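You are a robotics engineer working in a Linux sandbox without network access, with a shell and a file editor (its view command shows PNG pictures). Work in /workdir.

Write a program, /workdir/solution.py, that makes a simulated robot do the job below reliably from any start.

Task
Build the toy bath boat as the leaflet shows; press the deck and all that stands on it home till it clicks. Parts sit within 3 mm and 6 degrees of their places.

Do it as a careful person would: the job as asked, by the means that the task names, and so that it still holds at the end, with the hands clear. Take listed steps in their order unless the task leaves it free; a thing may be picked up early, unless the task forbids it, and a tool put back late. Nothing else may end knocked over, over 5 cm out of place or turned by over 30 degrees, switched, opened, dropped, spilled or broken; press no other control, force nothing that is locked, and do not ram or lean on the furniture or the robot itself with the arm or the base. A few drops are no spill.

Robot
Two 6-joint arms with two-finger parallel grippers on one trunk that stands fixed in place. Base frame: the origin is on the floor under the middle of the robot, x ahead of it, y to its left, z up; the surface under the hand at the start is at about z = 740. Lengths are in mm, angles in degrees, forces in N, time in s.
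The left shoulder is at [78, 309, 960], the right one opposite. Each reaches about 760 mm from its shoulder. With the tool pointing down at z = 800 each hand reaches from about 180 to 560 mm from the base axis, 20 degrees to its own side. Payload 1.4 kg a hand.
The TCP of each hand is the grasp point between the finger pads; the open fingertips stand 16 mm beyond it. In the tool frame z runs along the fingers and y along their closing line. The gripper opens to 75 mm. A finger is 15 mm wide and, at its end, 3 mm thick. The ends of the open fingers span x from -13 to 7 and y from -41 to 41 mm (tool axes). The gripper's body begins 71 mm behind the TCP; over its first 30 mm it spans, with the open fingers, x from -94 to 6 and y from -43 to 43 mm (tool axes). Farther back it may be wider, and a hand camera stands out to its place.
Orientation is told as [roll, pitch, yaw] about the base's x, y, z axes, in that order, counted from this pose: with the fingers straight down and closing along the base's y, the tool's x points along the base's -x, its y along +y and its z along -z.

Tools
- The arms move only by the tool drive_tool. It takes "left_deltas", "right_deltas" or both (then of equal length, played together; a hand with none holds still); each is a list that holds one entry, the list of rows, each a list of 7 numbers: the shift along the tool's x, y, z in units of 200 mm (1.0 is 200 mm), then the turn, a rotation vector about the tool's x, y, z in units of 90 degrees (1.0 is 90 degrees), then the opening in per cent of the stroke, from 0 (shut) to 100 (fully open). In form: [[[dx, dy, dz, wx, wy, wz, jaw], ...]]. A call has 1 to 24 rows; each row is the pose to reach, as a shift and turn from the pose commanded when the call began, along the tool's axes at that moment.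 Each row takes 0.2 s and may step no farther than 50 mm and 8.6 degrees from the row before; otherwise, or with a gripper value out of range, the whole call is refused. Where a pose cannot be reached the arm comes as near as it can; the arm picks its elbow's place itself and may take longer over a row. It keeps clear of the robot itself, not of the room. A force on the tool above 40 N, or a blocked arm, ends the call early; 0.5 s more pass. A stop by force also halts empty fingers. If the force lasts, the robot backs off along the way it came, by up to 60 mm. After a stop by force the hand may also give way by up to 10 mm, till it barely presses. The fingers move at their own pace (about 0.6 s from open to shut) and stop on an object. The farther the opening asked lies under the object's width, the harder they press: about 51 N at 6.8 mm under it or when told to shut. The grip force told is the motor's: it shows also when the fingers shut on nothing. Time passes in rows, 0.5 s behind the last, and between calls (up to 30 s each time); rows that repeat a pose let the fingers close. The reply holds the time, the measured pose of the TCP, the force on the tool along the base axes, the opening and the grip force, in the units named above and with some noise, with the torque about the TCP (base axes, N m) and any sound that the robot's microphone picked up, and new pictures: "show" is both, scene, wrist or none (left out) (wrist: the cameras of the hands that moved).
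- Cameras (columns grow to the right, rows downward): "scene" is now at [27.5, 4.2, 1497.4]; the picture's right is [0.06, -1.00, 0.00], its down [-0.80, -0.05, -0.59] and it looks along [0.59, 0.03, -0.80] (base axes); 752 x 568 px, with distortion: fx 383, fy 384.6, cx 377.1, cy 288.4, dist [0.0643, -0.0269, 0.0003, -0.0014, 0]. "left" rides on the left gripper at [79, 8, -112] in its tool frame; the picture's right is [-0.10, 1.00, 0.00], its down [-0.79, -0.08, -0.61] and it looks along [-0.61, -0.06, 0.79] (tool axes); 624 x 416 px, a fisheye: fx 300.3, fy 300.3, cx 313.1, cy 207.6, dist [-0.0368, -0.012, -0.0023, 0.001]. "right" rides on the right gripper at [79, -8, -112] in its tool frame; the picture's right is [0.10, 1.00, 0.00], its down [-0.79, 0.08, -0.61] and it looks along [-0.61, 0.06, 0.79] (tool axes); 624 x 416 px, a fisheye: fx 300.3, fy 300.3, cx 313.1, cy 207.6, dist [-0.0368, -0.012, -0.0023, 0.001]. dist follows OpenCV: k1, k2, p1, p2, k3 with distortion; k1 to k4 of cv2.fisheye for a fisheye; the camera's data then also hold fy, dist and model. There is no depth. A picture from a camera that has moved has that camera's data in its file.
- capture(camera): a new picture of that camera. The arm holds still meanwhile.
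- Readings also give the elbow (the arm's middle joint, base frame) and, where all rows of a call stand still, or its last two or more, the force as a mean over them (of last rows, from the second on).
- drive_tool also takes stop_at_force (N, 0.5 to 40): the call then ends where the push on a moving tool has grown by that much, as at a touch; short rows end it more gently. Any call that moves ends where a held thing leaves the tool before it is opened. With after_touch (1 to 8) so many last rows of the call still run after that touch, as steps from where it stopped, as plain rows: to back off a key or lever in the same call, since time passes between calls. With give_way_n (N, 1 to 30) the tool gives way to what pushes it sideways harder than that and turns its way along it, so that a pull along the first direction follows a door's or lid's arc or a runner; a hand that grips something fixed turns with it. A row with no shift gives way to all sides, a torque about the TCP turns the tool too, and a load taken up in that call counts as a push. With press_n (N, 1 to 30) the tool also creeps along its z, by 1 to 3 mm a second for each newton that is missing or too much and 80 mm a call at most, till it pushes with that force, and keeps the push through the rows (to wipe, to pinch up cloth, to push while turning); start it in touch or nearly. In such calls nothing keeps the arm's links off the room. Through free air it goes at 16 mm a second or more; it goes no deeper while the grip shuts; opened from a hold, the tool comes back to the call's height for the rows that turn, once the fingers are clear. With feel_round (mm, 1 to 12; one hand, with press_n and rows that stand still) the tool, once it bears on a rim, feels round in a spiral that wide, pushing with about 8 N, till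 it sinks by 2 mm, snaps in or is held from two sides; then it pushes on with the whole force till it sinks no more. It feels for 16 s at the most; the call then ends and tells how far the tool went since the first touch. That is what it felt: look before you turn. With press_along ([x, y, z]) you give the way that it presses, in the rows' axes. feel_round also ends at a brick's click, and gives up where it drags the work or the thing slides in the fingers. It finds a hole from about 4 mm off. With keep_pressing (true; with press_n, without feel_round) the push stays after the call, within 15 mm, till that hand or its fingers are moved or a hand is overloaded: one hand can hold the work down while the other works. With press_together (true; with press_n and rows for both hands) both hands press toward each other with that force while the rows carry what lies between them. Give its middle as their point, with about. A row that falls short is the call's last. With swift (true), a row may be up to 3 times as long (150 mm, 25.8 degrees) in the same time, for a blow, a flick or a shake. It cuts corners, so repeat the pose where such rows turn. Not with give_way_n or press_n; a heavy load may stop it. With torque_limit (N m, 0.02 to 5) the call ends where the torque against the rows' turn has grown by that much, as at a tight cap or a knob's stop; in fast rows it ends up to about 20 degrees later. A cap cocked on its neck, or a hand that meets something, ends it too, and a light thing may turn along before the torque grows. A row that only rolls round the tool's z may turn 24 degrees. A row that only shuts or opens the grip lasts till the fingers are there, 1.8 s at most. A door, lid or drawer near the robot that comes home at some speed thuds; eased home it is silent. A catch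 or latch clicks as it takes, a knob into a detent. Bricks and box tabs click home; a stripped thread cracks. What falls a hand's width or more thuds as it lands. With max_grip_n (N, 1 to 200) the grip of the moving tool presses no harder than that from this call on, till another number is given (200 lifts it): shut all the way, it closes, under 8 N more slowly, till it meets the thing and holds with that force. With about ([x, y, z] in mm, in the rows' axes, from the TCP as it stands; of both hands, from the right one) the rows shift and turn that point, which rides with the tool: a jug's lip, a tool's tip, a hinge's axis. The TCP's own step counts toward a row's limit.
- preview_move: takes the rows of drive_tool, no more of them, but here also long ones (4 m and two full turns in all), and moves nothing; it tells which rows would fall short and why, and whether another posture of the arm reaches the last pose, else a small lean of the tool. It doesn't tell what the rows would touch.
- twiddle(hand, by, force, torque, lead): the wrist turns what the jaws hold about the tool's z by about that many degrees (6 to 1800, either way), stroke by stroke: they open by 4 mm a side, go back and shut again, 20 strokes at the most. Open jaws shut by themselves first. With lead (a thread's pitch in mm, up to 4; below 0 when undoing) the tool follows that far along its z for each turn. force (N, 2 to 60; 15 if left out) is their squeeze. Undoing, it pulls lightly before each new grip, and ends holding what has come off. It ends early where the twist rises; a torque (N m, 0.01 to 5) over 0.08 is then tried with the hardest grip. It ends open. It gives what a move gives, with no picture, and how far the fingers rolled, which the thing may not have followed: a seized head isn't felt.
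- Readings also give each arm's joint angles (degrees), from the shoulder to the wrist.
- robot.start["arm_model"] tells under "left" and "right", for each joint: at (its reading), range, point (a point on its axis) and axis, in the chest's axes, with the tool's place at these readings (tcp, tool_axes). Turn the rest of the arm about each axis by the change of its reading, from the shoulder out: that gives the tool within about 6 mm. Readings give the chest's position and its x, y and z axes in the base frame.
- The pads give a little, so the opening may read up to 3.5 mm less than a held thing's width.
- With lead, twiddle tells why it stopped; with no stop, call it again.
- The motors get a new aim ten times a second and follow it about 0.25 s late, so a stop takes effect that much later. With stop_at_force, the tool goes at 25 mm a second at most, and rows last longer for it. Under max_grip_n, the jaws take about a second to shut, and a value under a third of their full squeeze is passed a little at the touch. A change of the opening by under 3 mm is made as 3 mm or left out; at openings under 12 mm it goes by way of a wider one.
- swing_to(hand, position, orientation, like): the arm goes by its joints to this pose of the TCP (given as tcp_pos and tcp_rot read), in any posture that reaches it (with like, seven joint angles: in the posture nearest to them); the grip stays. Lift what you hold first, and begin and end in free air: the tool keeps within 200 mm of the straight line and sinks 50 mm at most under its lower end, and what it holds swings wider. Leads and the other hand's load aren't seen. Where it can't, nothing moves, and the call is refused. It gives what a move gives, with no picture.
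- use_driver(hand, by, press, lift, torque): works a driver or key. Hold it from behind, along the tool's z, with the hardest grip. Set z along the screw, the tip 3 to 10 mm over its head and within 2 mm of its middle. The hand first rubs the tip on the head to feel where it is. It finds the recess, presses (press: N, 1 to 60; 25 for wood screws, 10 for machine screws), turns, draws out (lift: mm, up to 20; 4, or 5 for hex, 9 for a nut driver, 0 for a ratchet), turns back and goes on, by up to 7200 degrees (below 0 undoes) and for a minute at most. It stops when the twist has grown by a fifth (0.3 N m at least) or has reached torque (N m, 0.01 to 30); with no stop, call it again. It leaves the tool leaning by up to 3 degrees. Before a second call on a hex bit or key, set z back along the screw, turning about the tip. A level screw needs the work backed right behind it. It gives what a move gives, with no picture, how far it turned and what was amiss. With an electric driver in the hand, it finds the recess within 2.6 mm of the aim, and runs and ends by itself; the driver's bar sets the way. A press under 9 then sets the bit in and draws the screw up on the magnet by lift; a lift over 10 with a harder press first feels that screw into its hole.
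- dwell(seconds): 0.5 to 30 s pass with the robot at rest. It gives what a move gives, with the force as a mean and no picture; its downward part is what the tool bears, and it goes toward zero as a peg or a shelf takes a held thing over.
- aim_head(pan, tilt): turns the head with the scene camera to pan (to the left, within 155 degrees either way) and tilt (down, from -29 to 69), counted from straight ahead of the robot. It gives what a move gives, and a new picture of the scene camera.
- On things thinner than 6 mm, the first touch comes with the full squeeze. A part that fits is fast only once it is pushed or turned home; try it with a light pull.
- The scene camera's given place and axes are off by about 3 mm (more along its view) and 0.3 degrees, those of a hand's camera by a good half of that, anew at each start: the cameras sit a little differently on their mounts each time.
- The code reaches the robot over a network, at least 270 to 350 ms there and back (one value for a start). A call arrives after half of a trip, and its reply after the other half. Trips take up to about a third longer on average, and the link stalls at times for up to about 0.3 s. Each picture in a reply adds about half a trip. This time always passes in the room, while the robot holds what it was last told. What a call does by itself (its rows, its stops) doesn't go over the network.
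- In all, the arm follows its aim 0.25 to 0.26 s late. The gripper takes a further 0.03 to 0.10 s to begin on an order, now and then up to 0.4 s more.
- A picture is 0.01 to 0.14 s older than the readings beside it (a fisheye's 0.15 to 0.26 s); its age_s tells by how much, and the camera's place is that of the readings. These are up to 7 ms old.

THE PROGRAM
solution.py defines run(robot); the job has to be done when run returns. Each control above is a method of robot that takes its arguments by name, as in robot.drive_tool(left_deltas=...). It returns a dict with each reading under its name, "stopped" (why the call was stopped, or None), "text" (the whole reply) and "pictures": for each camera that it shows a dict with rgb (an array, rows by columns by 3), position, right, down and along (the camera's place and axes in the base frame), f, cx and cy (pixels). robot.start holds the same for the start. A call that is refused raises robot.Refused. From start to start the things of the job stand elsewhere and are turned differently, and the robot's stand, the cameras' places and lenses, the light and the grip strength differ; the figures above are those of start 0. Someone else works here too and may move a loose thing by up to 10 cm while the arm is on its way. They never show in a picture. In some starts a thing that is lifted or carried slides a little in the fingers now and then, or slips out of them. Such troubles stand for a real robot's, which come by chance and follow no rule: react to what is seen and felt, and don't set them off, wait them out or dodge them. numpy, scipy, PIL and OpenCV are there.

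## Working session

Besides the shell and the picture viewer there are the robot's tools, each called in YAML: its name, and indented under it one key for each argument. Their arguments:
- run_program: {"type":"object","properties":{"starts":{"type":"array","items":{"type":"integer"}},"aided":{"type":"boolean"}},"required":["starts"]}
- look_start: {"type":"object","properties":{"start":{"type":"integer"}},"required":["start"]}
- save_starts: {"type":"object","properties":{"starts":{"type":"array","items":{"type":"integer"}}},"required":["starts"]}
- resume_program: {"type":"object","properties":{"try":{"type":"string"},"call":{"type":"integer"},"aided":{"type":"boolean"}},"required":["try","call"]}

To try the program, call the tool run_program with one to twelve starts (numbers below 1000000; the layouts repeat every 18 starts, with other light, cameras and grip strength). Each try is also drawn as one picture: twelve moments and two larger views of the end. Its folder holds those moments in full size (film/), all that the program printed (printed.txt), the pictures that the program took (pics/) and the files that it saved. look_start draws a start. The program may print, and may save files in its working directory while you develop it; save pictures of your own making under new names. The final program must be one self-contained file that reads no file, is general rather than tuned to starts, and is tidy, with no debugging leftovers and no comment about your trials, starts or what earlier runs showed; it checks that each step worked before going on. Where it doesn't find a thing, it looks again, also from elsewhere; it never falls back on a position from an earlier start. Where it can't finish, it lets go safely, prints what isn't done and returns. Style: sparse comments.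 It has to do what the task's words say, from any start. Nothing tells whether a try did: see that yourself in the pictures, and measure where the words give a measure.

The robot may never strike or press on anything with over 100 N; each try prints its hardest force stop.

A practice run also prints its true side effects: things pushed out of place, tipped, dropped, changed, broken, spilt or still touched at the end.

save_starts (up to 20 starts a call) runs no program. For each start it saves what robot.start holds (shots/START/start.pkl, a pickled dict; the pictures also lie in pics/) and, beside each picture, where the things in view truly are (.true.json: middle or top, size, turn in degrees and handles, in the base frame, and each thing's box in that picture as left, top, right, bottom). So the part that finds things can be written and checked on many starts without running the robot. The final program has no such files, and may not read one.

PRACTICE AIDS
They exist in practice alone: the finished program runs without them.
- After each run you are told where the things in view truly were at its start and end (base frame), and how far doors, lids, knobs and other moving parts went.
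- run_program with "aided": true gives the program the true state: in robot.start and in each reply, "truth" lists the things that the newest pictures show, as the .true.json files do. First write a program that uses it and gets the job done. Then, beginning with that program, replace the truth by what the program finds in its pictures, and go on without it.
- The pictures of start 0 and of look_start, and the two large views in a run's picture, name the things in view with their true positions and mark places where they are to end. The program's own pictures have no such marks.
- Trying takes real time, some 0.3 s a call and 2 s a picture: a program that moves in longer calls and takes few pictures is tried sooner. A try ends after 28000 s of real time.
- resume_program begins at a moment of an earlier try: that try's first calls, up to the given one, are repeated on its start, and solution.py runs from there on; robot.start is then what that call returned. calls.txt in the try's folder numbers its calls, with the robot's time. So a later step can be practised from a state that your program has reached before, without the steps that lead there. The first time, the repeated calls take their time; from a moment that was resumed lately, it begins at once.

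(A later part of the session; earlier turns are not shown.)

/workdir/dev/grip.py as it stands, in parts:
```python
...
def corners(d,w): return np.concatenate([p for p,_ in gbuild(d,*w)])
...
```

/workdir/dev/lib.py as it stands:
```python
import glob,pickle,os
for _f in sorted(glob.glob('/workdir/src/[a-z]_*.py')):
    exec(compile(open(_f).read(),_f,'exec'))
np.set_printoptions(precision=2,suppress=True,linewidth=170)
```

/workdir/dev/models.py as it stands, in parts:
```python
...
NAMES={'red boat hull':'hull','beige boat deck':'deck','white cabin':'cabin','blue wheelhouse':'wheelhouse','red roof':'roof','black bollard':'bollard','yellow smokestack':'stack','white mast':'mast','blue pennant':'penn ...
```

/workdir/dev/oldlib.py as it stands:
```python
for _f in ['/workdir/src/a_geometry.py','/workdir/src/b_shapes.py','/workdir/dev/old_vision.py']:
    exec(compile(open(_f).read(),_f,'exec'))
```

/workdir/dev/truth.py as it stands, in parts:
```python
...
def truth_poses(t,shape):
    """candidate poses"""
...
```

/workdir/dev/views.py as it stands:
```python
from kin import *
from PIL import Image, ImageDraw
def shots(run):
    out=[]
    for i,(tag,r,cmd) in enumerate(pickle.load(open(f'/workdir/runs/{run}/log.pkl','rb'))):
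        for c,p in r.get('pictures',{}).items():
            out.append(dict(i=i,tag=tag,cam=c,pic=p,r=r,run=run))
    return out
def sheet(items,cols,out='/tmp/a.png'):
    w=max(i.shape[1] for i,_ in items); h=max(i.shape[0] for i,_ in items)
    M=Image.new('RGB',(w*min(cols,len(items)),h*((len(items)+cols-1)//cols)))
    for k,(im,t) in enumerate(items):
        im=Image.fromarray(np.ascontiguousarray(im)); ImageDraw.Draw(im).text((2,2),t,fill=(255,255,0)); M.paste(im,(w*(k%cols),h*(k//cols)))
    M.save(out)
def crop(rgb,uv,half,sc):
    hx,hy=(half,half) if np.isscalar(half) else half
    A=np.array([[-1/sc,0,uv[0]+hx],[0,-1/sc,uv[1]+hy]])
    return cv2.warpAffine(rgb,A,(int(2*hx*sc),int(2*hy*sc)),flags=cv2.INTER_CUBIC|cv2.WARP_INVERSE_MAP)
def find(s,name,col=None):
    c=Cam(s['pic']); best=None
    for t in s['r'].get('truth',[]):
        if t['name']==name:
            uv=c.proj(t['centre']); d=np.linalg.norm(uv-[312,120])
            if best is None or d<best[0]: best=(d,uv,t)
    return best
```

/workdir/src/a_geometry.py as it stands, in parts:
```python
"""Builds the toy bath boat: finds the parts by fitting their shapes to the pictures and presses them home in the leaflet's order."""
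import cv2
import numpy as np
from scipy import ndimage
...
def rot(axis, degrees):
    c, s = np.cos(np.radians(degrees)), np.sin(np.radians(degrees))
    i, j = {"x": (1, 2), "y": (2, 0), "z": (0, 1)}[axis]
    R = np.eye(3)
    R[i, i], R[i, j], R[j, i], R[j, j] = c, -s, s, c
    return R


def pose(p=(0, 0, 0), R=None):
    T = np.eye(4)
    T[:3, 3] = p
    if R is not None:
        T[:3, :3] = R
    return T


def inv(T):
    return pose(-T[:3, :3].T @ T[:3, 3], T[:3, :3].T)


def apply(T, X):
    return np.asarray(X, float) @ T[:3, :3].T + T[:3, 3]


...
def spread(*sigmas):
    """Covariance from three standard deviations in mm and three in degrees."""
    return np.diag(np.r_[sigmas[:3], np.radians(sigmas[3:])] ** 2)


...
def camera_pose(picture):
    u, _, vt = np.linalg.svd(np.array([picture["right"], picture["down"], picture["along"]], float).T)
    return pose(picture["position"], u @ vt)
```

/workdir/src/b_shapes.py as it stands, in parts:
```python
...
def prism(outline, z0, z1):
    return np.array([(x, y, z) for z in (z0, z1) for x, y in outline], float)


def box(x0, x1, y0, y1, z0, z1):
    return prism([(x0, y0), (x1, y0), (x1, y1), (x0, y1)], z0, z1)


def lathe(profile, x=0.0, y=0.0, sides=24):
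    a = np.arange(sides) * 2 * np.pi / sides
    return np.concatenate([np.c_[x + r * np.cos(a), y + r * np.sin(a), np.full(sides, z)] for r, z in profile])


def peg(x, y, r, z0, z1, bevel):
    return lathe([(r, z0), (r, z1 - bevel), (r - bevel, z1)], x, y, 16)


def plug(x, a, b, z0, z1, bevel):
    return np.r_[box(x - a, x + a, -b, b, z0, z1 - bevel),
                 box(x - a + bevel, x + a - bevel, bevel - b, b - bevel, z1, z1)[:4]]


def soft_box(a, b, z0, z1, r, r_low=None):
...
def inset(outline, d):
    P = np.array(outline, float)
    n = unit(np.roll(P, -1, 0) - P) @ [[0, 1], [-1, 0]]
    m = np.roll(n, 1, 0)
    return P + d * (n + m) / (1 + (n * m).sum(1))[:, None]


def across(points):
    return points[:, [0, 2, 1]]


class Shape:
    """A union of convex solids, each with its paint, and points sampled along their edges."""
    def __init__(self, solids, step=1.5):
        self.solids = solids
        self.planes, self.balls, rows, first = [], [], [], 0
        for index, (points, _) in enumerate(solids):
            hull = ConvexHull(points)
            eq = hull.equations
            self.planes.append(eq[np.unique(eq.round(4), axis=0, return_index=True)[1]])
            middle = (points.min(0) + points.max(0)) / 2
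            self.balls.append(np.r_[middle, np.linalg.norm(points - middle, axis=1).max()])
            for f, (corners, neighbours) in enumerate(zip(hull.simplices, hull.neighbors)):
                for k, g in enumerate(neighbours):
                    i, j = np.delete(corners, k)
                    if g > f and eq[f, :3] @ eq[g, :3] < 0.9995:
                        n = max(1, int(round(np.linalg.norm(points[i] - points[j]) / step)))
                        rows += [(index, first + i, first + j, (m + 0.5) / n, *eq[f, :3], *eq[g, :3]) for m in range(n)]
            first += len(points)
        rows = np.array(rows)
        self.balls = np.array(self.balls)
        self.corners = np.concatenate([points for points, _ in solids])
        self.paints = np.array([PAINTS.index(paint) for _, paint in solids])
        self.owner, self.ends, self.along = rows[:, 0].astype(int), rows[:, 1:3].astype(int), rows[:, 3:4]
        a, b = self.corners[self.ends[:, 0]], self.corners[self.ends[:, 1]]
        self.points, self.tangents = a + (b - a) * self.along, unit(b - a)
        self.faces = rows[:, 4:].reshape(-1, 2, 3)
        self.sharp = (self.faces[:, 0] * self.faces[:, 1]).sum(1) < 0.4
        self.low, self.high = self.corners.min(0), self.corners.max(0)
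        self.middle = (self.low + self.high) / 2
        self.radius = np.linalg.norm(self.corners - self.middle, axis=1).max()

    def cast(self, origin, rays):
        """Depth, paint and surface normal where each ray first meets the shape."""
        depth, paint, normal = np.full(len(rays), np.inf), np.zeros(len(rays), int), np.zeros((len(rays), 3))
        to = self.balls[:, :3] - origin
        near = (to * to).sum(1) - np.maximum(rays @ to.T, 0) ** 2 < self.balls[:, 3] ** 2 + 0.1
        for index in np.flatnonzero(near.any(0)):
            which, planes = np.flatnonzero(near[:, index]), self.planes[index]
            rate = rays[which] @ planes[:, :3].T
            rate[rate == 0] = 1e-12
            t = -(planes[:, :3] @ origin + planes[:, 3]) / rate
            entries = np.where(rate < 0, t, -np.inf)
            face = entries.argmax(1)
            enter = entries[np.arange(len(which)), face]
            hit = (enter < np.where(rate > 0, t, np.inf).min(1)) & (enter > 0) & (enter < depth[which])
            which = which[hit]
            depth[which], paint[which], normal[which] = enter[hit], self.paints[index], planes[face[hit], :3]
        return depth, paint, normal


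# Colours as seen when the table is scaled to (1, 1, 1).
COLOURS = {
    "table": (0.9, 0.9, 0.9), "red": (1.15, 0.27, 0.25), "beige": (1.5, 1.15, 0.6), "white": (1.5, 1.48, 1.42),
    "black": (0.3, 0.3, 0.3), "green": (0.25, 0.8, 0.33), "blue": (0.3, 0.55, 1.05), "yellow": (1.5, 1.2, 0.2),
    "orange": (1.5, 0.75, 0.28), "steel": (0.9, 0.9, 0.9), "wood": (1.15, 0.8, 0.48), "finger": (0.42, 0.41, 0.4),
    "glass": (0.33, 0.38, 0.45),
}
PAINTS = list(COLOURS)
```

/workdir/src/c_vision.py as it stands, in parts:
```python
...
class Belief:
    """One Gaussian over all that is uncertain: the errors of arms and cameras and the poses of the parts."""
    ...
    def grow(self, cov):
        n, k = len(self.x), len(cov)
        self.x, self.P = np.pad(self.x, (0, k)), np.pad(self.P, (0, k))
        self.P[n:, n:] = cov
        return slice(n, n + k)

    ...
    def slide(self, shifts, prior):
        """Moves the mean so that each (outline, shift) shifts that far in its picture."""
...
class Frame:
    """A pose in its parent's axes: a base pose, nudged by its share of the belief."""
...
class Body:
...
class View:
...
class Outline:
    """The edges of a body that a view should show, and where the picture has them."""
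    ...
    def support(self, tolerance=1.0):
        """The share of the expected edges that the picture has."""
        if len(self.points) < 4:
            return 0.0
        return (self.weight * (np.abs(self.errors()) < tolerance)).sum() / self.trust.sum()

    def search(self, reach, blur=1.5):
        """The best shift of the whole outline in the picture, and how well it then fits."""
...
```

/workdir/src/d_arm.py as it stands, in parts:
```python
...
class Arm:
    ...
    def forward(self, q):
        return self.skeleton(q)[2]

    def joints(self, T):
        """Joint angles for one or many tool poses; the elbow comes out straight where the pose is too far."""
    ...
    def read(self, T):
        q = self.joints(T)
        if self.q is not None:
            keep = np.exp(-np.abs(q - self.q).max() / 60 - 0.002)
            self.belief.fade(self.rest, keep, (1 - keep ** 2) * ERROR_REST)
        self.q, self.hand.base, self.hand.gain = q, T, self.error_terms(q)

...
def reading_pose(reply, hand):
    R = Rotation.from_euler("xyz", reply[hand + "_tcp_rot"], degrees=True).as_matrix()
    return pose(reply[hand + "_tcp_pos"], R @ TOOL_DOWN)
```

run_program:
  starts: [1]
  aided: true

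```text
start 1: the program ran to its end; ended at 197 s after 172 calls; force stops 0; side effects: none; picture: runs/008_start1/film.png
truly, at the start (base frame, mm): red boat hull middle [486.0, -91.0, 760.0], turned 161.0 degrees; steel ballast block middle [687.0, 366.0, 749.0], turned 53.0 degrees; green paddle axle middle [660.0, 251.0, 765.0], turned 125.0 degrees; orange life ring middle [469.0, 201.0, 744.0], turned -143.0 degrees; orange life ring middle [629.0, -4.0, 744.0], turned 171.0 degrees; beige boat deck middle [716.0, 26.0, 757.0], turned 103.0 degrees; black bollard middle [461.0, 269.0, 748.0], turned 23.0 degrees; black bollard middle [570.0, 92.0, 748.0], turned -86.0 degrees; white cabin middle [699.0, -150.0, 758.0], turned 160.0 degrees; blue wheelhouse middle [416.0, -308.0, 753.0], turned -113.0 degrees; red roof middle [485.0, -331.0, 749.0], turned -110.0 degrees; green beacon middle [429.0, -391.0, 749.0], turned 4.0 degrees; white mast middle [634.0, -293.0, 795.0], turned -71.0 degrees; blue pennant middle [367.0, -397.0, 744.0], turned 69.0 degrees; yellow smokestack middle [547.0, 37.0, 749.0], turned -41.0 degrees; yellow smokestack middle [552.0, -356.0, 749.0], turned 71.0 degrees
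truly, at the end (base frame, mm): red boat hull middle [486.0, -91.0, 760.0], turned 161.0 degrees; steel ballast block middle [687.0, 366.0, 749.0], turned 53.0 degrees; green paddle axle middle [660.0, 251.0, 765.0], turned 125.0 degrees; orange life ring middle [469.0, 201.0, 744.0], turned -143.0 degrees; orange life ring middle [629.0, -4.0, 744.0], turned 171.0 degrees; beige boat deck middle [716.0, 26.0, 757.0], turned 103.0 degrees; black bollard middle [461.0, 269.0, 748.0], turned 23.0 degrees; black bollard middle [570.0, 92.0, 748.0], turned -86.0 degrees; white cabin middle [699.0, -150.0, 758.0], turned 160.0 degrees; blue wheelhouse middle [416.0, -308.0, 753.0], turned -113.0 degrees; red roof middle [485.0, -331.0, 749.0], turned -110.0 degrees; green beacon middle [429.0, -391.0, 749.0], turned 4.0 degrees; white mast middle [634.0, -293.0, 795.0], turned -71.0 degrees; blue pennant middle [367.0, -397.0, 744.0], turned 69.0 degrees; yellow smokestack middle [547.0, 37.0, 749.0], turned -41.0 degrees; yellow smokestack middle [552.0, -356.0, 749.0], turned 71.0 degrees
```

```bash
cd /workdir/dev && cat > t6.py <<'E'
from lib import *
import matplotlib; matplotlib.use('Agg'); import matplotlib.pyplot as plt
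L=pickle.load(open('../runs/008_start1/log.pkl','rb'))
f,ax=plt.subplots(4,6,figsize=(19,11))
for i,h in enumerate(HANDS):
    S=[l for l in L if l[0]==h]; c=np.array([l[3] for l in S]); q=np.array([l[4] for l in S]); tag=np.array([l[1] for l in S])
    dq=np.diff(q,axis=0,prepend=q[:1])
    for j in range(6):
        m=(tag=='ramp')|(tag=='hold'); ax[2*i,j].plot(c[m,j],(c-q)[m,j],'.-'); ax[2*i,j].grid()
        for t in ('rand','slow'): m=tag==t; ax[2*i+1,j].plot(dq[m,j],(c-q)[m,j],'.')
        ax[2*i+1,j].grid()
plt.tight_layout(); plt.savefig('/tmp/a.png',dpi=80)
E
python t6.py
```

```text
Traceback (most recent call last):
  File "/workdir/dev/t6.py", line 2, in <module>
    import matplotlib; matplotlib.use('Agg'); import matplotlib.pyplot as plt
    ^^^^^^^^^^^^^^^^^
ModuleNotFoundError: No module named 'matplotlib'
```

View /tmp/a.png

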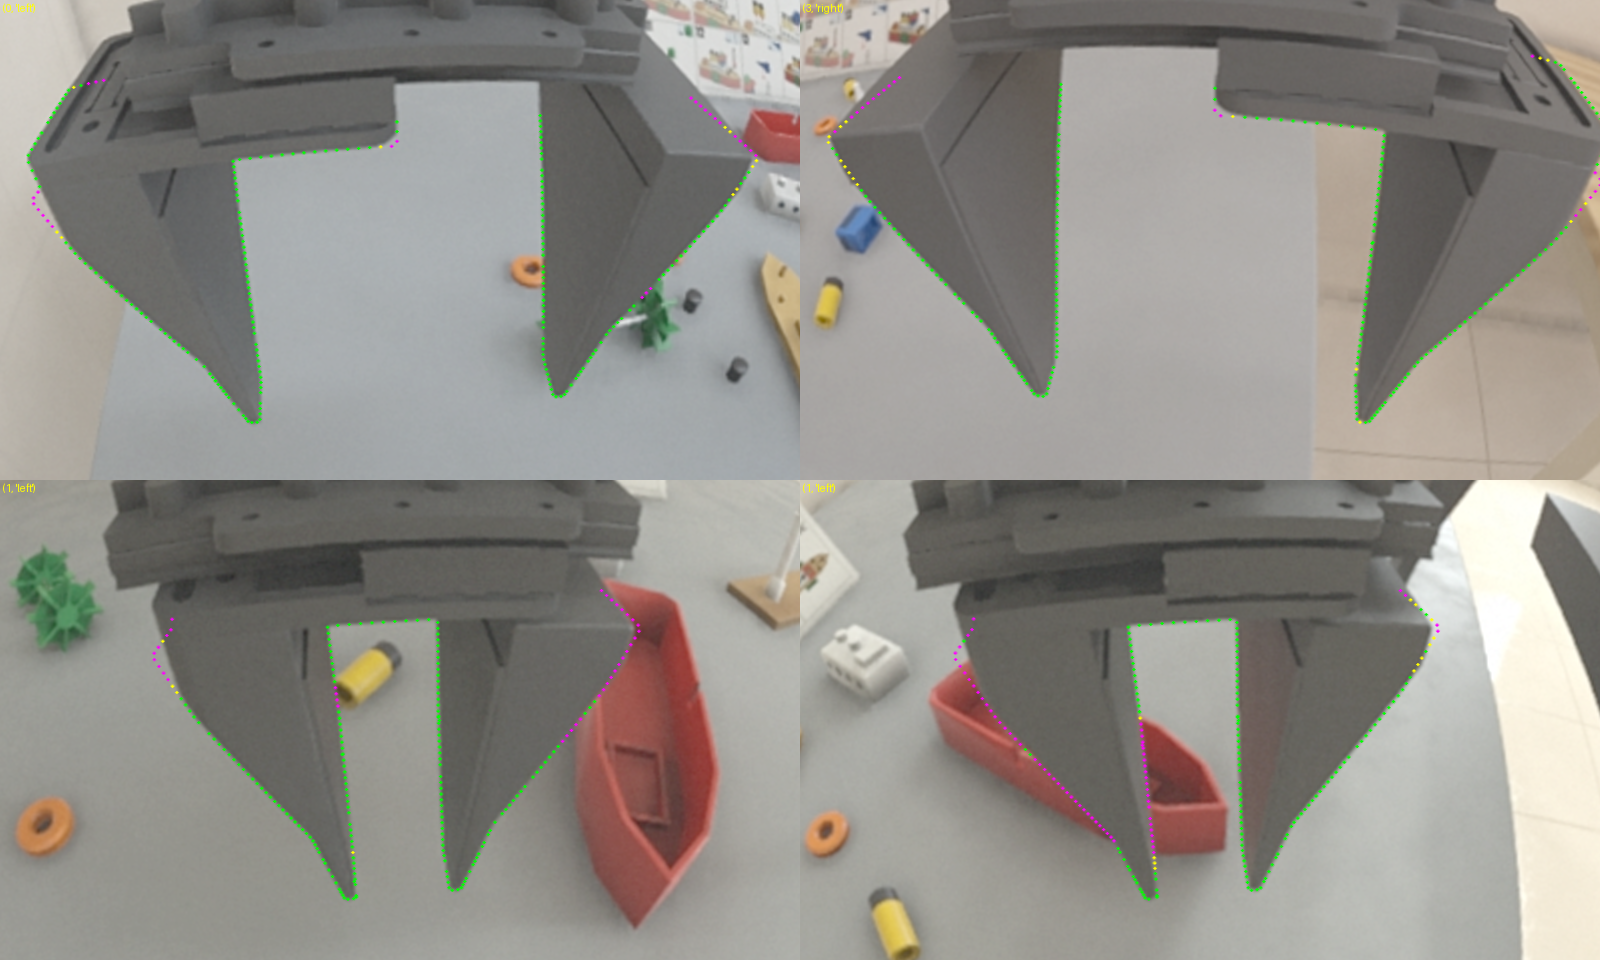

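```bash
cd /workdir/dev && cat >> draw.py <<'E'
def plot(series,xr,yr,size=(260,200),grid=(.5,.2)):
    im=np.full((size[1],size[0],3),60,np.uint8); f=lambda x,y:(int((x-xr[0])/(xr[1]-xr[0])*size[0]),int((yr[1]-y)/(yr[1]-yr[0])*size[1]))
    for k in range(-50,50):
        cv2.line(im,f(k*grid[0],yr[0]),f(k*grid[0],yr[1]),(150,)*3 if k==0 else (85,)*3); cv2.line(im,f(xr[0],k*grid[1]),f(xr[1],k*grid[1]),(150,)*3 if k==0 else (85,)*3)
    for (x,y,line),c in zip(series,[(0,255,0),(255,120,0),(0,200,255),(255,0,255)]):
        P=[f(a,b) for a,b in zip(x,y)]
        for p in P: cv2.circle(im,p,2,c,-1)
        if line: cv2.polylines(im,[np.array(P)],False,c)
    im[0]=0; im[:,0]=0
    return im
E
cat > t6.py <<'E'
from draw import *
L=pickle.load(open('../runs/008_start1/log.pkl','rb')); it=[]
for i,h in enumerate(HANDS):
    S=[l for l in L if l[0]==h]; c=np.array([l[3] for l in S]); q=np.array([l[4] for l in S]); tag=np.array([l[1] for l in S])
    dq=np.diff(q,axis=0,prepend=q[:1]); m=(tag=='ramp')|(tag=='hold')
    it+=[(plot([(c[m,j],(c-q)[m,j],1)],(-1.7,1.7),(-1.2,1.2)),f'{h} {j}') for j in range(6)]
    it+=[(plot([(dq[tag==t,j],(c-q)[tag==t,j],0) for t in ('rand','slow')],(-2,2),(-1.2,1.2)),'') for j in range(6)]
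sheet(it,6)
E
python t6.py
```

```text
(no output)
```

View /tmp/a.png

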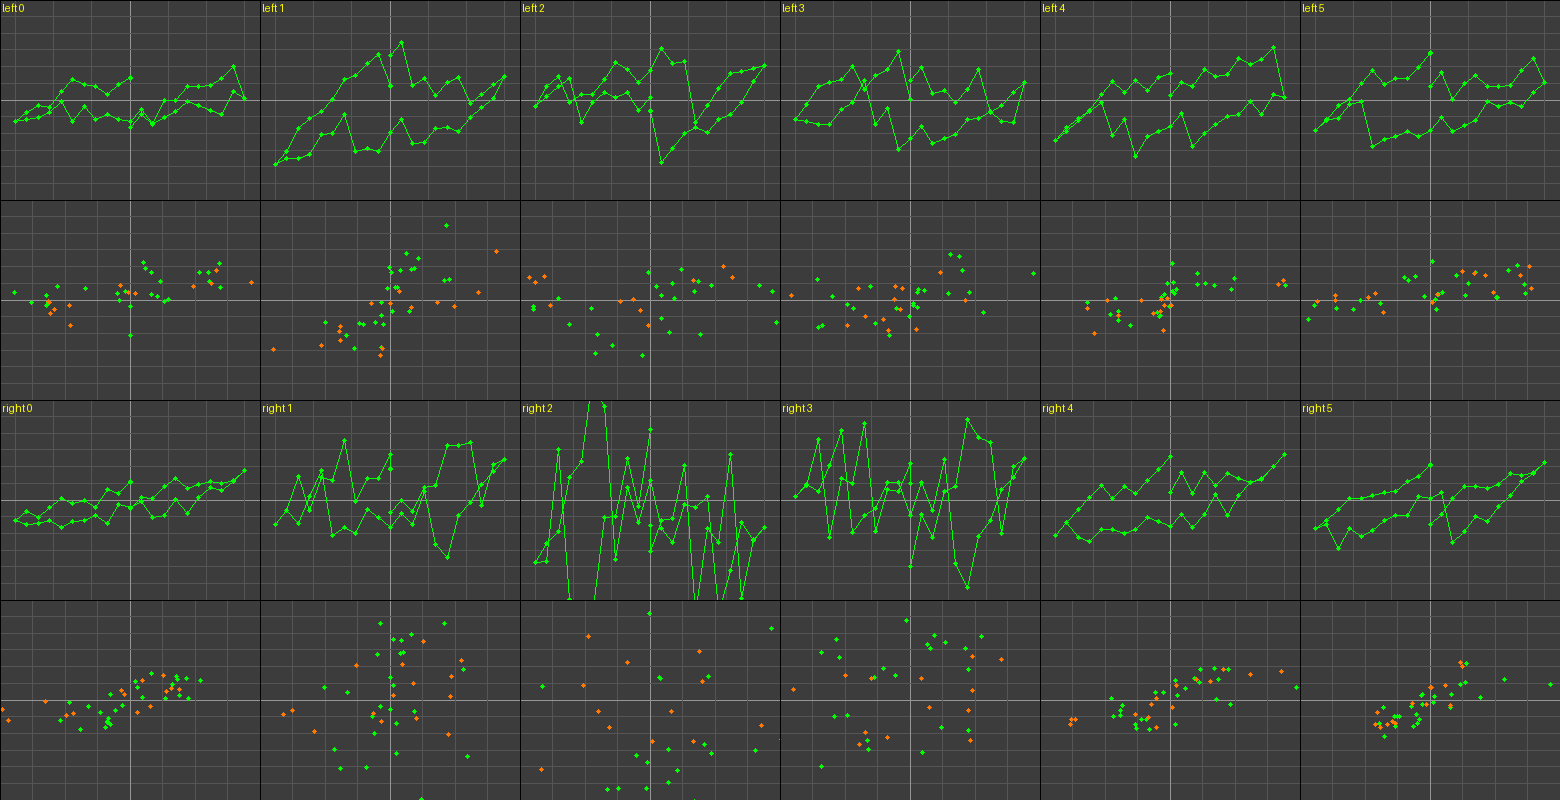

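```bash
cd /workdir/dev && cat > t6.py <<'E'
from draw import *
L=pickle.load(open('../runs/008_start1/log.pkl','rb'))
for l in L:
    if l[0]=='left' and l[1] in('ramp','hold'): print(l[1],l[3][0].round(2),l[4],l[5])
L=pickle.load(open('../runs/007_start1/log.pkl','rb')); a=Arm('left',Belief())
d=np.array([np.delete(r['left_joint angles'],2)-a.joints(reading_pose(r,'left')) for t,r,c in L]); print(d.mean(0),d.std(0))
d=np.array([gap(a.forward(np.delete(r['left_joint angles'],2)),reading_pose(r,'left'))*[1,1,1,57,57,57] for t,r,c in L]); print(d.mean(0),d.std(0))
print(L[5][1]['text'])
E
python t6.py
```

```text
ramp 0.0 [ 0.34 -0.54 -0.03 -0.24 -0.06 -0.17] [-0.7 -0.5 -0.2]
ramp 0.15 [ 0.32 -0.54 -0.02 -0.24 -0.06 -0.18] [-0.3  0.2  1. ]
ramp 0.3 [ 0.6   0.13 -0.4   0.22  0.13  0.3 ] [-3.2  1.9  1.3]
ramp 0.45 [ 0.46  0.2  -0.49  0.33  0.09  0.26] [-0.4  0.3  0.2]
ramp 0.6 [ 0.6   0.55 -0.69  0.63  0.32  0.3 ] [-5.5  2.5 -0.4]
ramp 0.75 [ 0.59  0.54 -0.72  0.63  0.45  0.59] [-2.1  1.9 -0.7]
ramp 0.9 [ 0.74  0.63 -0.63  0.54  0.4   0.74] [-3.6  1.9  0.2]
ramp 1.05 [ 0.88  1.09 -1.31  1.2   0.63  0.88] [-0.4  0.6  0.8]
ramp 1.2 [ 0.95  1.13 -1.36  1.26  0.72  0.85] [-0.5  0.9  0.1]
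ramp 1.35 [ 0.95  1.16 -1.4   1.26  0.72  0.85] [-0.8  0.4  0.1]
ramp 1.5 [ 1.48  1.21 -1.42  1.29  1.47  1.29] [-0.6  0.4  1.1]
ramp 1.35 [ 1.25  1.33 -1.51  1.62  1.29  1.26] [-6.5  2.8 -0.3]
ramp 1.2 [ 1.37  1.29 -1.48  1.45  1.38  1.28] [-0.2 -0.6  1.2]
ramp 1.05 [ 1.18  1.26 -1.02  1.19  1.07  1.08] [ 2.2 -1.1  0.3]
ramp 0.9 [ 0.97  1.28 -0.97  1.12  1.07  0.97] [-1.1  0.5  0.4]
ramp 0.75 [ 0.76  1.08 -0.82  0.99  0.94  0.77] [ 4.7 -2.1 -0.2]
ramp 0.6 [ 0.74  0.95 -0.85  1.02  0.9   0.84] [ 1.8 -1.1  0.6]
ramp 0.45 [ 0.66  0.96 -0.9   0.91  0.85  0.76] [ 0.8 -0.3 -0.3]
ramp 0.3 [ 0.58  0.82 -0.66  0.82  0.85  0.68] [-4.5  1.5 -0.3]
ramp 0.15 [ 0.26  0.39 -0.36  0.46  0.32  0.36] [ 1.3 -0.1  0.3]
ramp 0.0 [ 0.26  0.39 -0.36  0.46  0.32  0.36] [ 1.4 -1.4  0.1]
ramp -0.15 [ 0.09  0.47 -0.47  0.45  0.23  0.29] [ 0.9 -0.3 -0.6]
ramp -0.3 [-0.12  0.29 -0.14 -0.2   0.13  0.08] [ 6.1 -3.8 -0.2]
ramp -0.45 [-0.22  0.17 -0.01 -0.16  0.22 -0.02] [ 2.5 -1.2 -1. ]
ramp -0.6 [-0.52 -0.43  0.87 -0.84 -0.36 -0.12] [ 6.6 -3.9 -0.7]
ramp -0.75 [-0.49 -0.35  0.81 -0.72 -0.32 -0.19] [ 1.6 -2.   0.1]
ramp -0.9 [-0.88 -0.49  0.77 -0.79 -0.87 -0.88] [ 6.1 -3.6  0.2]
ramp -1.05 [-0.9  -0.39  0.73 -0.75 -0.91 -1.  ] [ 1.1 -1.4  0.1]
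ramp -1.2 [-0.99 -0.5   0.85 -0.91 -0.96 -0.98] [ 0.5 -0.6 -1.1]
ramp -1.35 [-1.11 -0.65  0.97 -1.09 -0.97 -1.11] [ 5.  -3.  -1.4]
ramp -1.5 [-1.24 -0.72  1.08 -1.27 -1.02 -1.14] [ 2.2 -2.1 -0.3]
ramp -1.35 [-1.2  -0.73  1.13 -1.3  -1.02 -1.1 ] [ 1.1 -1.9 -0.5]
ramp -1.2 [-1.14 -0.85  1.23 -1.37 -0.98 -1.13] [ 2.2 -0.3 -0.6]
ramp -1.05 [-0.96 -0.83  1.22 -1.26 -0.92 -1.05] [ 2.   0.  -0.3]
ramp -0.9 [-1.   -0.76  1.14 -1.15 -0.97 -1.1 ] [ 0.9 -0.2 -1.1]
ramp -0.75 [-1.   -0.76  1.14 -1.15 -0.97 -1.1 ] [0.1 0.  0.3]
ramp -0.6 [-0.79 -0.85  0.93 -0.73 -0.69 -0.79] [-2.7  1.5 -2.1]
ramp -0.45 [-0.61 -0.75  0.85 -0.75 -0.69 -0.71] [-1.6  0.3  0.5]
ramp -0.3 [-0.36 -0.74  0.88 -0.66 -0.42 -0.56] [-1.4  1.  -1. ]
ramp -0.15 [-0.33 -0.69  0.9  -0.73 -0.42 -0.53] [-1.6  1.5 -0.6]
ramp 0.0 [-0.27 -0.17  0.14 -0.01 -0.31 -0.57] [-2.8  1.1  0.4]
hold 0.0 [-0.26 -0.16  0.13 -0.   -0.31 -0.56] [-1.1  0.5 -0.1]
hold 0.0 [-0.26 -0.16  0.13 -0.   -0.31 -0.56] [-1.1  0.5  0.4]
hold 0.0 [-0.26 -0.16  0.13 -0.   -0.31 -0.56] [-1.7  1.  -0.5]
hold 0.0 [-0.26 -0.16  0.13 -0.   -0.31 -0.56] [-1.7  0.7 -0.2]
[-0.   -0.01  0.01  0.01 -0.01  0.  ] [0.03 0.05 0.06 0.06 0.04 0.04]
[-0.05 -0.    0.03 -0.01  0.01  0.  ] [0.25 0.22 0.24 0.05 0.05 0.05]
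time_s: 19.1
left_tcp_pos: [375.2, 104.4, 822.8]
left_tcp_rot: [0.2, -0.1, 40.0]
left_ft_force: [-3.0, 2.1, 0.3]
left_moment: [-0.07, -0.07, 0.07]
left_grip_width: 74.9
left_grip_force: 0.0
left_joint angles: [25.7, 33.2, 0.0, 98.4, 48.6, 90.1, 65.7]
left_elbow: [208.0, 229.1, 1181.1]
right_tcp_pos: [360.7, -279.8, 962.8]
right_tcp_rot: [0.2, 1.2, 0.0]
right_ft_force: [0.1, -0.2, -0.7]
right_moment: [-0.01, 0.01, -0.01]
right_grip_width: 74.9
right_grip_force: 0.2
right_joint angles: [3.2, 17.2, 0.0, 88.8, 75.1, 89.7, 3.2]
right_elbow: [158.0, -294.0, 1212.1]
left joints allow a turn about the tool's z of: [190.0, -50.0]
chest position: [-0.1, 0.1, 960.0]
chest axes: [[1.0, 0.0, 0.0], [0.0, 1.0, 0.0], [0.0, 0.0, 1.0]]
head pan, tilt: [-8.1, 57.5]
```

```bash
cd /workdir/dev && cat > t6.py <<'E'
from draw import *
L=pickle.load(open('../runs/008_start1/log.pkl','rb')); it=[]
for h,p in (('left',[370,130,850.]),('right',[520,-330,830.])):
    a=Arm(h,Belief()); T=pose(p,TOOL_DOWN); c0=a.joints(T); S=[l for l in L if l[0]==h]
    C=np.array([gap(a.forward(c0+l[3]),T) for l in S])*[1,1,1,57.3,57.3,57.3]; Q=np.array([gap(a.forward(c0+l[4]),T) for l in S])*[1,1,1,57.3,57.3,57.3]
    n=np.arange(len(S))
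    it+=[(plot([(n,C[:,j],1),(n,Q[:,j],1)],(0,45),(-15,15) if j<3 else (-3,3),(520,260),(5,2 if j<3 else .5)),f'{h} {j}') for j in range(6)]
    print(c0,np.diff([l[2] for l in S]))
sheet(it,3)
E
python t6.py
```

```text
[25.65 31.71 94.01 54.29 90.   25.65] [1.  1.  1.1 1.  1.  1.  1.1 1.  1.  1.1 1.  1.  1.1 1.  1.  1.  1.  1.1 1.  1.  1.1 1.  1.  1.  1.1 1.1 1.  1.  1.1 1.  1.  1.  1.  1.1 1.  1.  1.  1.  1.
 1.  1.1 1.  1.1 1.  1.  1.1 1.1 1.1 1.2 1.  1.1 1.  1.  1.  1.  1.  1.1 1.  1.  1.  1.  1.  1.  1.  1.  1.  1.1 1.  1.  1.7 1.6 1.6 1.6 1.6 1.7 1.6 1.6 1.7
 1.6 1.6 1.6 1.6 1.7 1.7]
[-3.41 61.97 44.92 73.11 90.   -3.41] [1.  1.1 1.1 1.  1.  1.  1.1 1.  1.1 1.  1.  1.  1.  1.  1.  1.1 1.  1.  1.1 1.2 1.  1.  1.  1.  1.  1.  1.  1.  1.1 1.  1.1 1.  1.1 1.  1.  1.1 1.  1.  1.
 1.  1.  1.  1.1 1.  1.  1.1 1.  1.1 1.  1.1 1.1 1.  1.  1.1 1.  1.  1.  1.1 1.2 1.  1.1 1.  1.1 1.  1.1 1.2 1.  1.  1.  1.7 1.6 1.6 1.8 1.7 1.6 1.6 1.6 1.7
 1.7 1.6 1.6 1.6 1.7 1.7]
```

View /tmp/a.png

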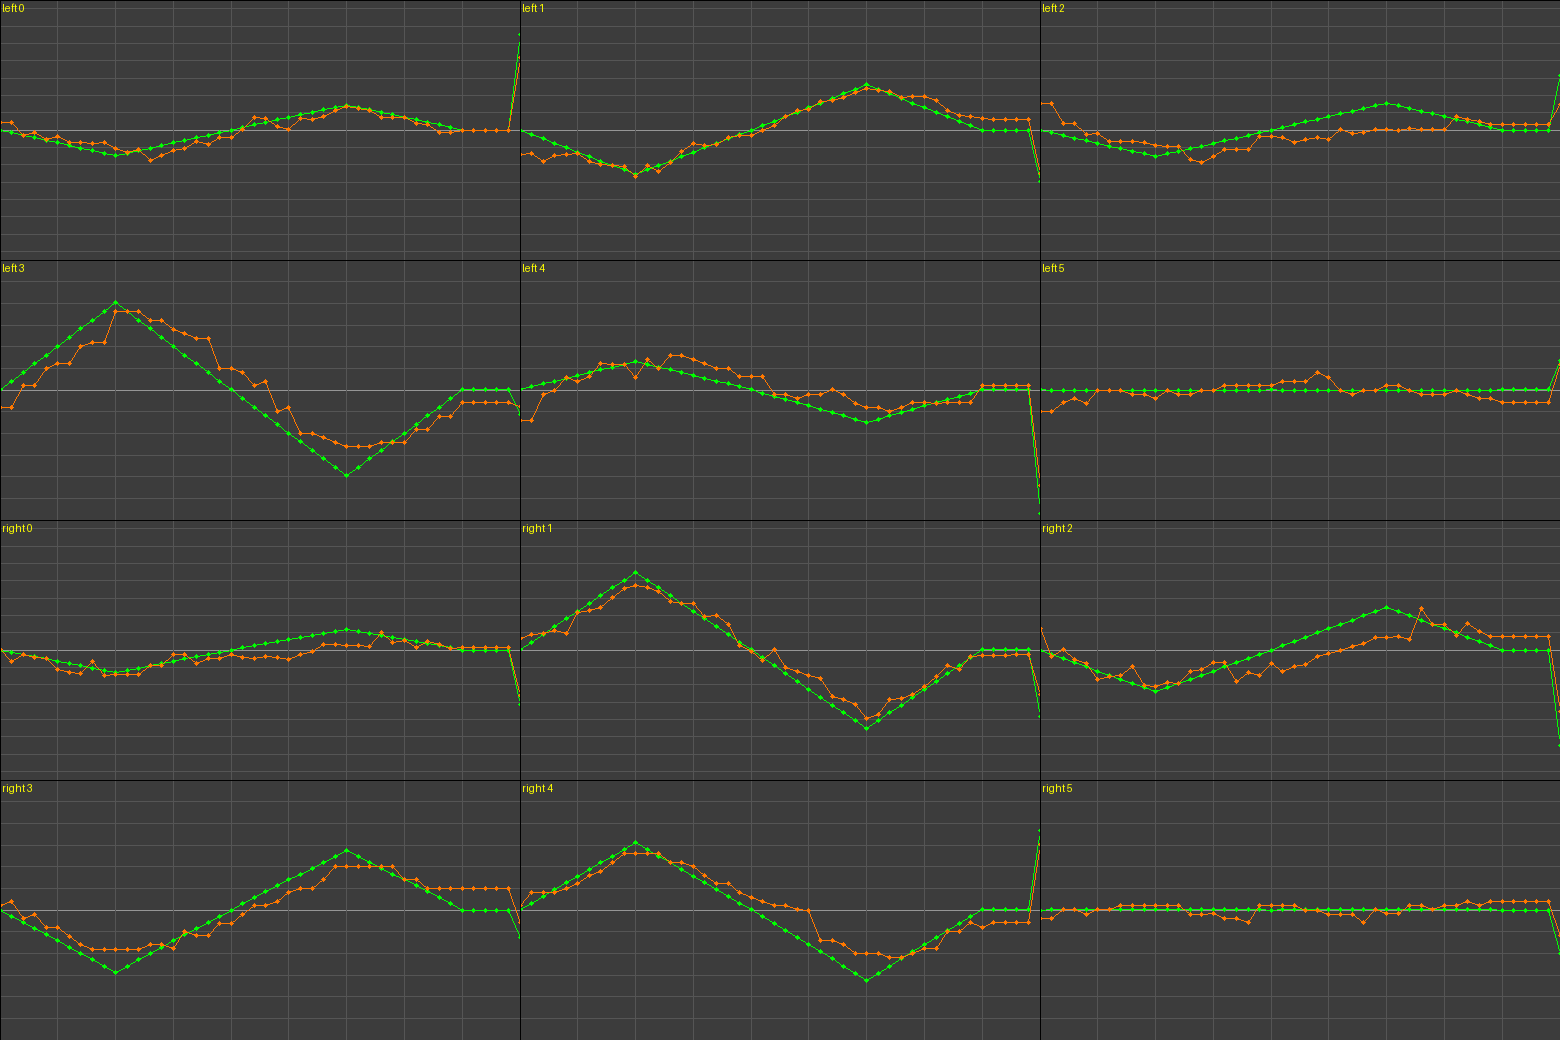

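```bash
cd /workdir
python - <<'E'
s=open('src/b_shapes.py').read()
s=s.replace('''        return depth, paint, normal

''','''        return depth, paint, normal

    def distance(self, X, limit):
        """How far the nearest of the points is from the shape (below zero inside), up to the limit."""
        X = X[((X > self.low - limit) & (X < self.high + limit)).all(1)]
        for planes, (low, high) in zip(self.planes, self.boxes) if len(X) else ():
            near = X[((X > low - limit) & (X < high + limit)).all(1)]
            if len(near):
                limit = min(limit, (near @ planes[:, :3].T + planes[:, 3]).max(1).min())
        return limit

''',1)
s=s.replace('''        self.radius = np.linalg.norm(self.corners - self.middle, axis=1).max()
''','''        self.radius = np.linalg.norm(self.corners - self.middle, axis=1).max()
        self.boxes = [(points.min(0), points.max(0)) for points, _ in solids]
        self.extremes = self.corners[ConvexHull(self.corners).vertices]
        probes = np.r_[self.extremes, self.corners, self.points]
        self.probes = probes[np.unique(np.floor(probes / 2.5), axis=0, return_index=True)[1]]
''')
s+='''

def clearance(a, A, b, B, limit):
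    """The gap between shape a at pose A and shape b at pose B, up to the limit."""
    T = inv(A) @ B
    if np.linalg.norm(apply(T, b.middle) - a.middle) > a.radius + b.radius + limit:
        return limit
    return b.distance(apply(inv(T), a.probes), a.distance(apply(T, b.probes), limit))


def painted(paint, *solids):
    return [(points, paint) for points in solids]


HULL_OUTLINE = np.array([(-102.3, -19.8), (-94.4, -29), (43.2, -29), (78.5, -18.9), (103.4, 0),
                         (78.5, 18.9), (43.2, 29), (-94.4, 29), (-102.3, 19.8)])


def hull_solids():
    outer, inner = HULL_OUTLINE, inset(HULL_OUTLINE, 2.9)
    solids = [prism(outer, 0, 3)]
    solids += [prism([outer[i - 1], outer[i], inner[i], inner[i - 1]], 0, 40) for i in (0, 1, 3, 4, 5, 6, 8)]
    for s, aft, fore in ((-1, 1, 2), (1, 7, 6)):
        solids += [prism([outer[i], inner[i], (x, 26.1 * s), (x, 29 * s)], 0, 40) for i, x in ((aft, -17.9), (fore, -10.3))]
        solids += [box(-17.9, -10.3, 26.1 * s, 29 * s, 0, 26.1), box(7.2, 49.2, 11.9 * s, 14.4 * s, 0, 9.6),
                   box(28.2 + 21 * s, 28.2 + 23.5 * s, -14.4, 14.4, 0, 9.6)]
    return painted("red", *solids)


def axle_solids():
    solids = painted("steel", across(lathe([(2.5, -33), (2.5, 33)], sides=12)))
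    for s in (-1, 1):
        solids += painted("green", across(lathe([(22, 36.9 * s), (22, 38.9 * s)])),
                          across(lathe([(8.7, 31 * s), (8.7, 44.8 * s)], sides=12)),
                          *[box(-26.9, 26.9, 31 * s, 44.8 * s, -0.9, 0.9) @ rot("y", 22.5 + 45 * k).T for k in range(4)])
    return solids


def ring_solids():
    section = ((6.6, 1), (7.6, 0), (13.8, 0), (16, 2.2), (16, 6.8), (13.8, 9), (7.6, 9), (6.6, 8))
    return painted("orange", *[np.array([(r * np.cos(t), r * np.sin(t), z) for t in np.radians([a, a + 18]) for r, z in section])
                               for a in range(0, 360, 18)])


# Each part upright, its origin under its middle (the axle's on its axis), x toward the bow.
SHAPES = {name: Shape(solids) for name, solids in {
    "hull": hull_solids(),
    "ballast": painted("steel", box(-20, 20, -11, 11, 0, 18)),
    "axle": axle_solids(),
    "deck": painted("beige", prism(inset(HULL_OUTLINE, 3.8), 0, 8), prism(HULL_OUTLINE, 8, 12.4),
                    plug(-17.1, 33.2, 14.2, 11, 20.8, 1), peg(-79.5, 0, 5.7, 11, 33.6, 1), peg(72.4, 0, 2.9, 11, 23.4, 0.8),
                    peg(42.2, 16.1, 2.9, 11, 19.4, 0.8), peg(42.2, -16.1, 2.9, 11, 19.4, 0.8)),
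    "bollard": painted("black", lathe([(6.3, 0), (6.3, 13)]), lathe([(7.5, 12), (7.5, 14.5), (5, 15.7), (2, 16)])),
    "ring": ring_solids(),
    "cabin": painted("white", soft_box(40, 20, 0, 27.9, 2.6, 1), peg(-28.2, 0, 4.9, 27, 36.1, 1),
                     peg(-4.1, 0, 4.9, 27, 36.1, 1), plug(24.2, 7.9, 12.1, 27, 35.8, 1))
    + painted("glass", *[across(lathe([(4, -20.1), (4, 20.1)], x, 16.4, 16)) for x in (-27.2, -9.1, 9.1, 27.2)]),
    "stack": painted("yellow", lathe([(9, 0), (9, 29)])) + painted("black", lathe([(9, 29), (9, 40)])),
    "wheelhouse": painted("blue", soft_box(13, 18, 0, 25.5, 2.3, 1), plug(0, 7.5, 11.7, 24, 32, 1))
    + painted("glass", box(0, 13.1, -12.8, 12.8, 12.7, 21.3), box(-9, 9, -18.1, 18.1, 12.7, 21.3)),
    "roof": painted("red", soft_box(15, 22, 0, 10.4, 3.7, 1), peg(0, 0, 2.8, 9, 19, 0.8)),
    "beacon": painted("green", lathe([(7.5, 0)] + [(7.5 * np.cos(e), 10.5 + 7.5 * np.sin(e)) for e in np.radians(range(0, 81, 20))])),
    "mast": painted("white", lathe([(7, 0), (7, 16.9), (4.7, 19.9)]), lathe([(4.7, 5), (4.7, 80.2)]), peg(0, 0, 3.1, 79, 90, 0.8)),
    "pennant": painted("blue", lathe([(6, 0), (6, 19), (4, 21)]), across(prism([(-5, 1.5), (-5, 19.5), (-34.3, 10.6)], -0.8, 0.8))),
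    "board": painted("wood", box(-65, 65, -25, 25, 0, 10)),
}.items()}

FINGERTIP = 15.5
FINGER_SECTIONS = ((FINGERTIP, -5.9, 6.7, 2.8, 0.1), (-10.8, -27.7, 6.5, 7.6, 0.6),
                   (-46.6, -65.3, 6.1, 23, 4.3), (-60.8, -65.3, 6.1, 26.3, 4.3))


@functools.lru_cache(maxsize=None)
def gripper(width, side, whole=True):
    """The gripper at an opening, in the tool's axes; its fingers alone unless whole."""
    solids, h = [box(-9, 11.5, width / 2 - 34.6, width / 2 + 20, -72.8, -66.3)], width / 2
    for s in (-1, 1):
        cuts = [np.array([(back, s * (h + relief), z), (front, s * h, z), (front, s * (h + thick), z), (back, s * (h + relief + 3), z)])
                for z, back, front, thick, relief in FINGER_SECTIONS]
        solids += [np.concatenate(cuts[:2]), np.concatenate(cuts[1:])]
    if whole:
        solids += [box(-96, 6, -44, 44, -86, -69), box(-97, -64, -h - 8, h + 8, -70, -46), lathe([(33, -210), (33, -85)], -44, 0, 12),
                   box(-15, 70, 0, 14, -124, -112), box(78, 96, -7, 23, -138, -112), box(62, 82, -7, 23, -130, -114)]
    return Shape(painted("finger", *[points * [1, side, 1] for points in solids]), 4.0 if whole else 1.5)
'''
open('src/b_shapes.py','w').write(s)
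s=open('src/a_geometry.py').read()
s=s.replace('import cv2\n','import functools\n\nimport cv2\n',1)
open('src/a_geometry.py','w').write(s)
E
cd dev && cat > t7.py <<'E'
from truth import *; from draw import *
def bodies_of(truth): return [Body(SHAPES[NAMES[t['name']]],Frame(truth_poses(t,SHAPES[NAMES[t['name']]])[0])) for t in truth if t['name'] in NAMES]
import json
C={}
for s in range(18):
    st=pickle.load(open(f'../shots/{s}/start.pkl','rb'))
    for c in ('scene','left','right'):
        tr=json.load(open(f'../shots/{s}/pics/000_{c}.true.json')); tr=tr if isinstance(tr,list) else tr.get('things',tr)
        if s==0 and c=='scene': print(str(tr)[:400])
        bodies=bodies_of(tr); B=Belief(); pic=st['pictures'][c]
        f=Frame(camera_pose(pic),None,B,B.grow(spread(3,3,4,.4,.4,.4) if c=='scene' else spread(10,10,10,3,3,3)))
        v=View(pic,f,[] if c=='scene' else [Body(gripper(75,1 if c=='left' else -1),Frame(inv(camera_pose(pic))@reading_pose(st,c),f))])
        ol=[o for o in (Outline(v,b,bodies) for b in bodies) if len(o.points)>=8]
        sh=[(o,x) for o in ol for x,sc in [o.search(8 if c=='scene' else 30,1.5)] if sc>.5]
        if len(sh)<3: continue
        x0=B.x.copy(); B.slide(sh,x0); ol,_=B.fit([(v,o.body) for o in ol],bodies,(3,2),x0)
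        uv=np.stack(np.meshgrid(np.arange(v.size[0]),np.arange(v.size[1])),-1).reshape(-1,2)
        good=[o.body for o in ol if o.support()>.5]
        d,p,n=v.cast(good+v.blockers,uv); p=p.reshape(v.size[::-1]); top=n[:,2].reshape(p.shape)>.7
        for i,name in enumerate(PAINTS):
            m=ndimage.binary_erosion(p==i,iterations=1 if c=='scene' else 2)
            for k,mm in (('top',m&top),('side',m&~top)):
                if i and mm.sum()>4: C.setdefault((name,k),[]).append(np.median(v.image[mm],0))
for k in sorted(C): a=np.array(C[k]); print(k,len(a),np.median(a,0),np.percentile(a,5,0),np.percentile(a,95,0))
E
time python t7.py
```

```text
[{'name': 'red boat hull', 'centre': [695.0, -118.0, 760.0], 'size': [205.0, 58.0, 40.0], 'yaw': -90.0, 'tilt': 0, 'foot_top_z': [740.0, 780.0], 'box': [398, 235, 480, 265]}, {'name': 'steel ballast block', 'centre': [665.0, 218.0, 749.0], 'size': [40.0, 22.0, 18.0], 'yaw': 8.0, 'tilt': 0, 'foot_top_z': [740.0, 758.0], 'box': [303, 248, 312, 265]}, {'name': 'green paddle axle', 'centre': [433.0, 2
('beige', 'side') 48 [1.05 0.8  0.45] [0.86 0.63 0.38] [1.17 0.9  0.51]
('beige', 'top') 49 [1.36 1.08 0.66] [1.28 1.01 0.6 ] [1.46 1.17 0.73]
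('black', 'side') 53 [0.32 0.32 0.3 ] [0.24 0.24 0.24] [0.39 0.37 0.36]
('black', 'top') 52 [0.46 0.45 0.42] [0.42 0.4  0.36] [0.51 0.5  0.49]
('blue', 'side') 52 [0.31 0.48 0.8 ] [0.26 0.38 0.58] [0.41 0.59 1.  ]
('blue', 'top') 51 [0.48 0.74 1.18] [0.4  0.6  0.95] [0.55 0.81 1.3 ]
('finger', 'side') 36 [0.43 0.42 0.41] [0.4  0.38 0.36] [0.47 0.46 0.46]
('finger', 'top') 36 [0.47 0.45 0.44] [0.41 0.4  0.39] [0.54 0.52 0.51]
('glass', 'side') 6 [0.25 0.31 0.4 ] [0.25 0.27 0.33] [0.32 0.35 0.45]
('glass', 'top') 27 [0.4  0.52 0.73] [0.37 0.47 0.61] [0.44 0.57 0.83]
('green', 'side') 53 [0.28 0.63 0.35] [0.23 0.53 0.28] [0.39 0.77 0.48]
('green', 'top') 50 [0.31 0.67 0.38] [0.24 0.53 0.31] [0.58 1.05 0.67]
('orange', 'side') 41 [1.04 0.54 0.27] [0.92 0.46 0.22] [1.23 0.66 0.36]
('orange', 'top') 51 [1.38 0.78 0.41] [1.19 0.68 0.34] [1.51 0.83 0.47]
('red', 'side') 54 [0.9  0.3  0.27] [0.76 0.2  0.18] [1.01 0.35 0.32]
('red', 'top') 54 [0.93 0.32 0.29] [0.81 0.25 0.23] [1.25 0.46 0.42]
('steel', 'side') 44 [0.64 0.64 0.63] [0.57 0.55 0.55] [0.74 0.72 0.73]
('steel', 'top') 44 [1.06 1.   0.93] [0.93 0.88 0.82] [1.19 1.13 1.07]
('white', 'side') 48 [1.13 1.1  1.07] [0.89 0.87 0.82] [1.34 1.31 1.3 ]
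('white', 'top') 48 [1.49 1.47 1.44] [1.41 1.38 1.36] [1.67 1.66 1.65]
('yellow', 'side') 48 [1.27 1.02 0.33] [1.06 0.84 0.26] [1.54 1.31 0.56]
('yellow', 'top') 50 [1.58 1.31 0.43] [1.44 1.19 0.31] [1.72 1.47 0.59]
real	0m46.031s
user	1m4.819s
sys	0m4.403s
```

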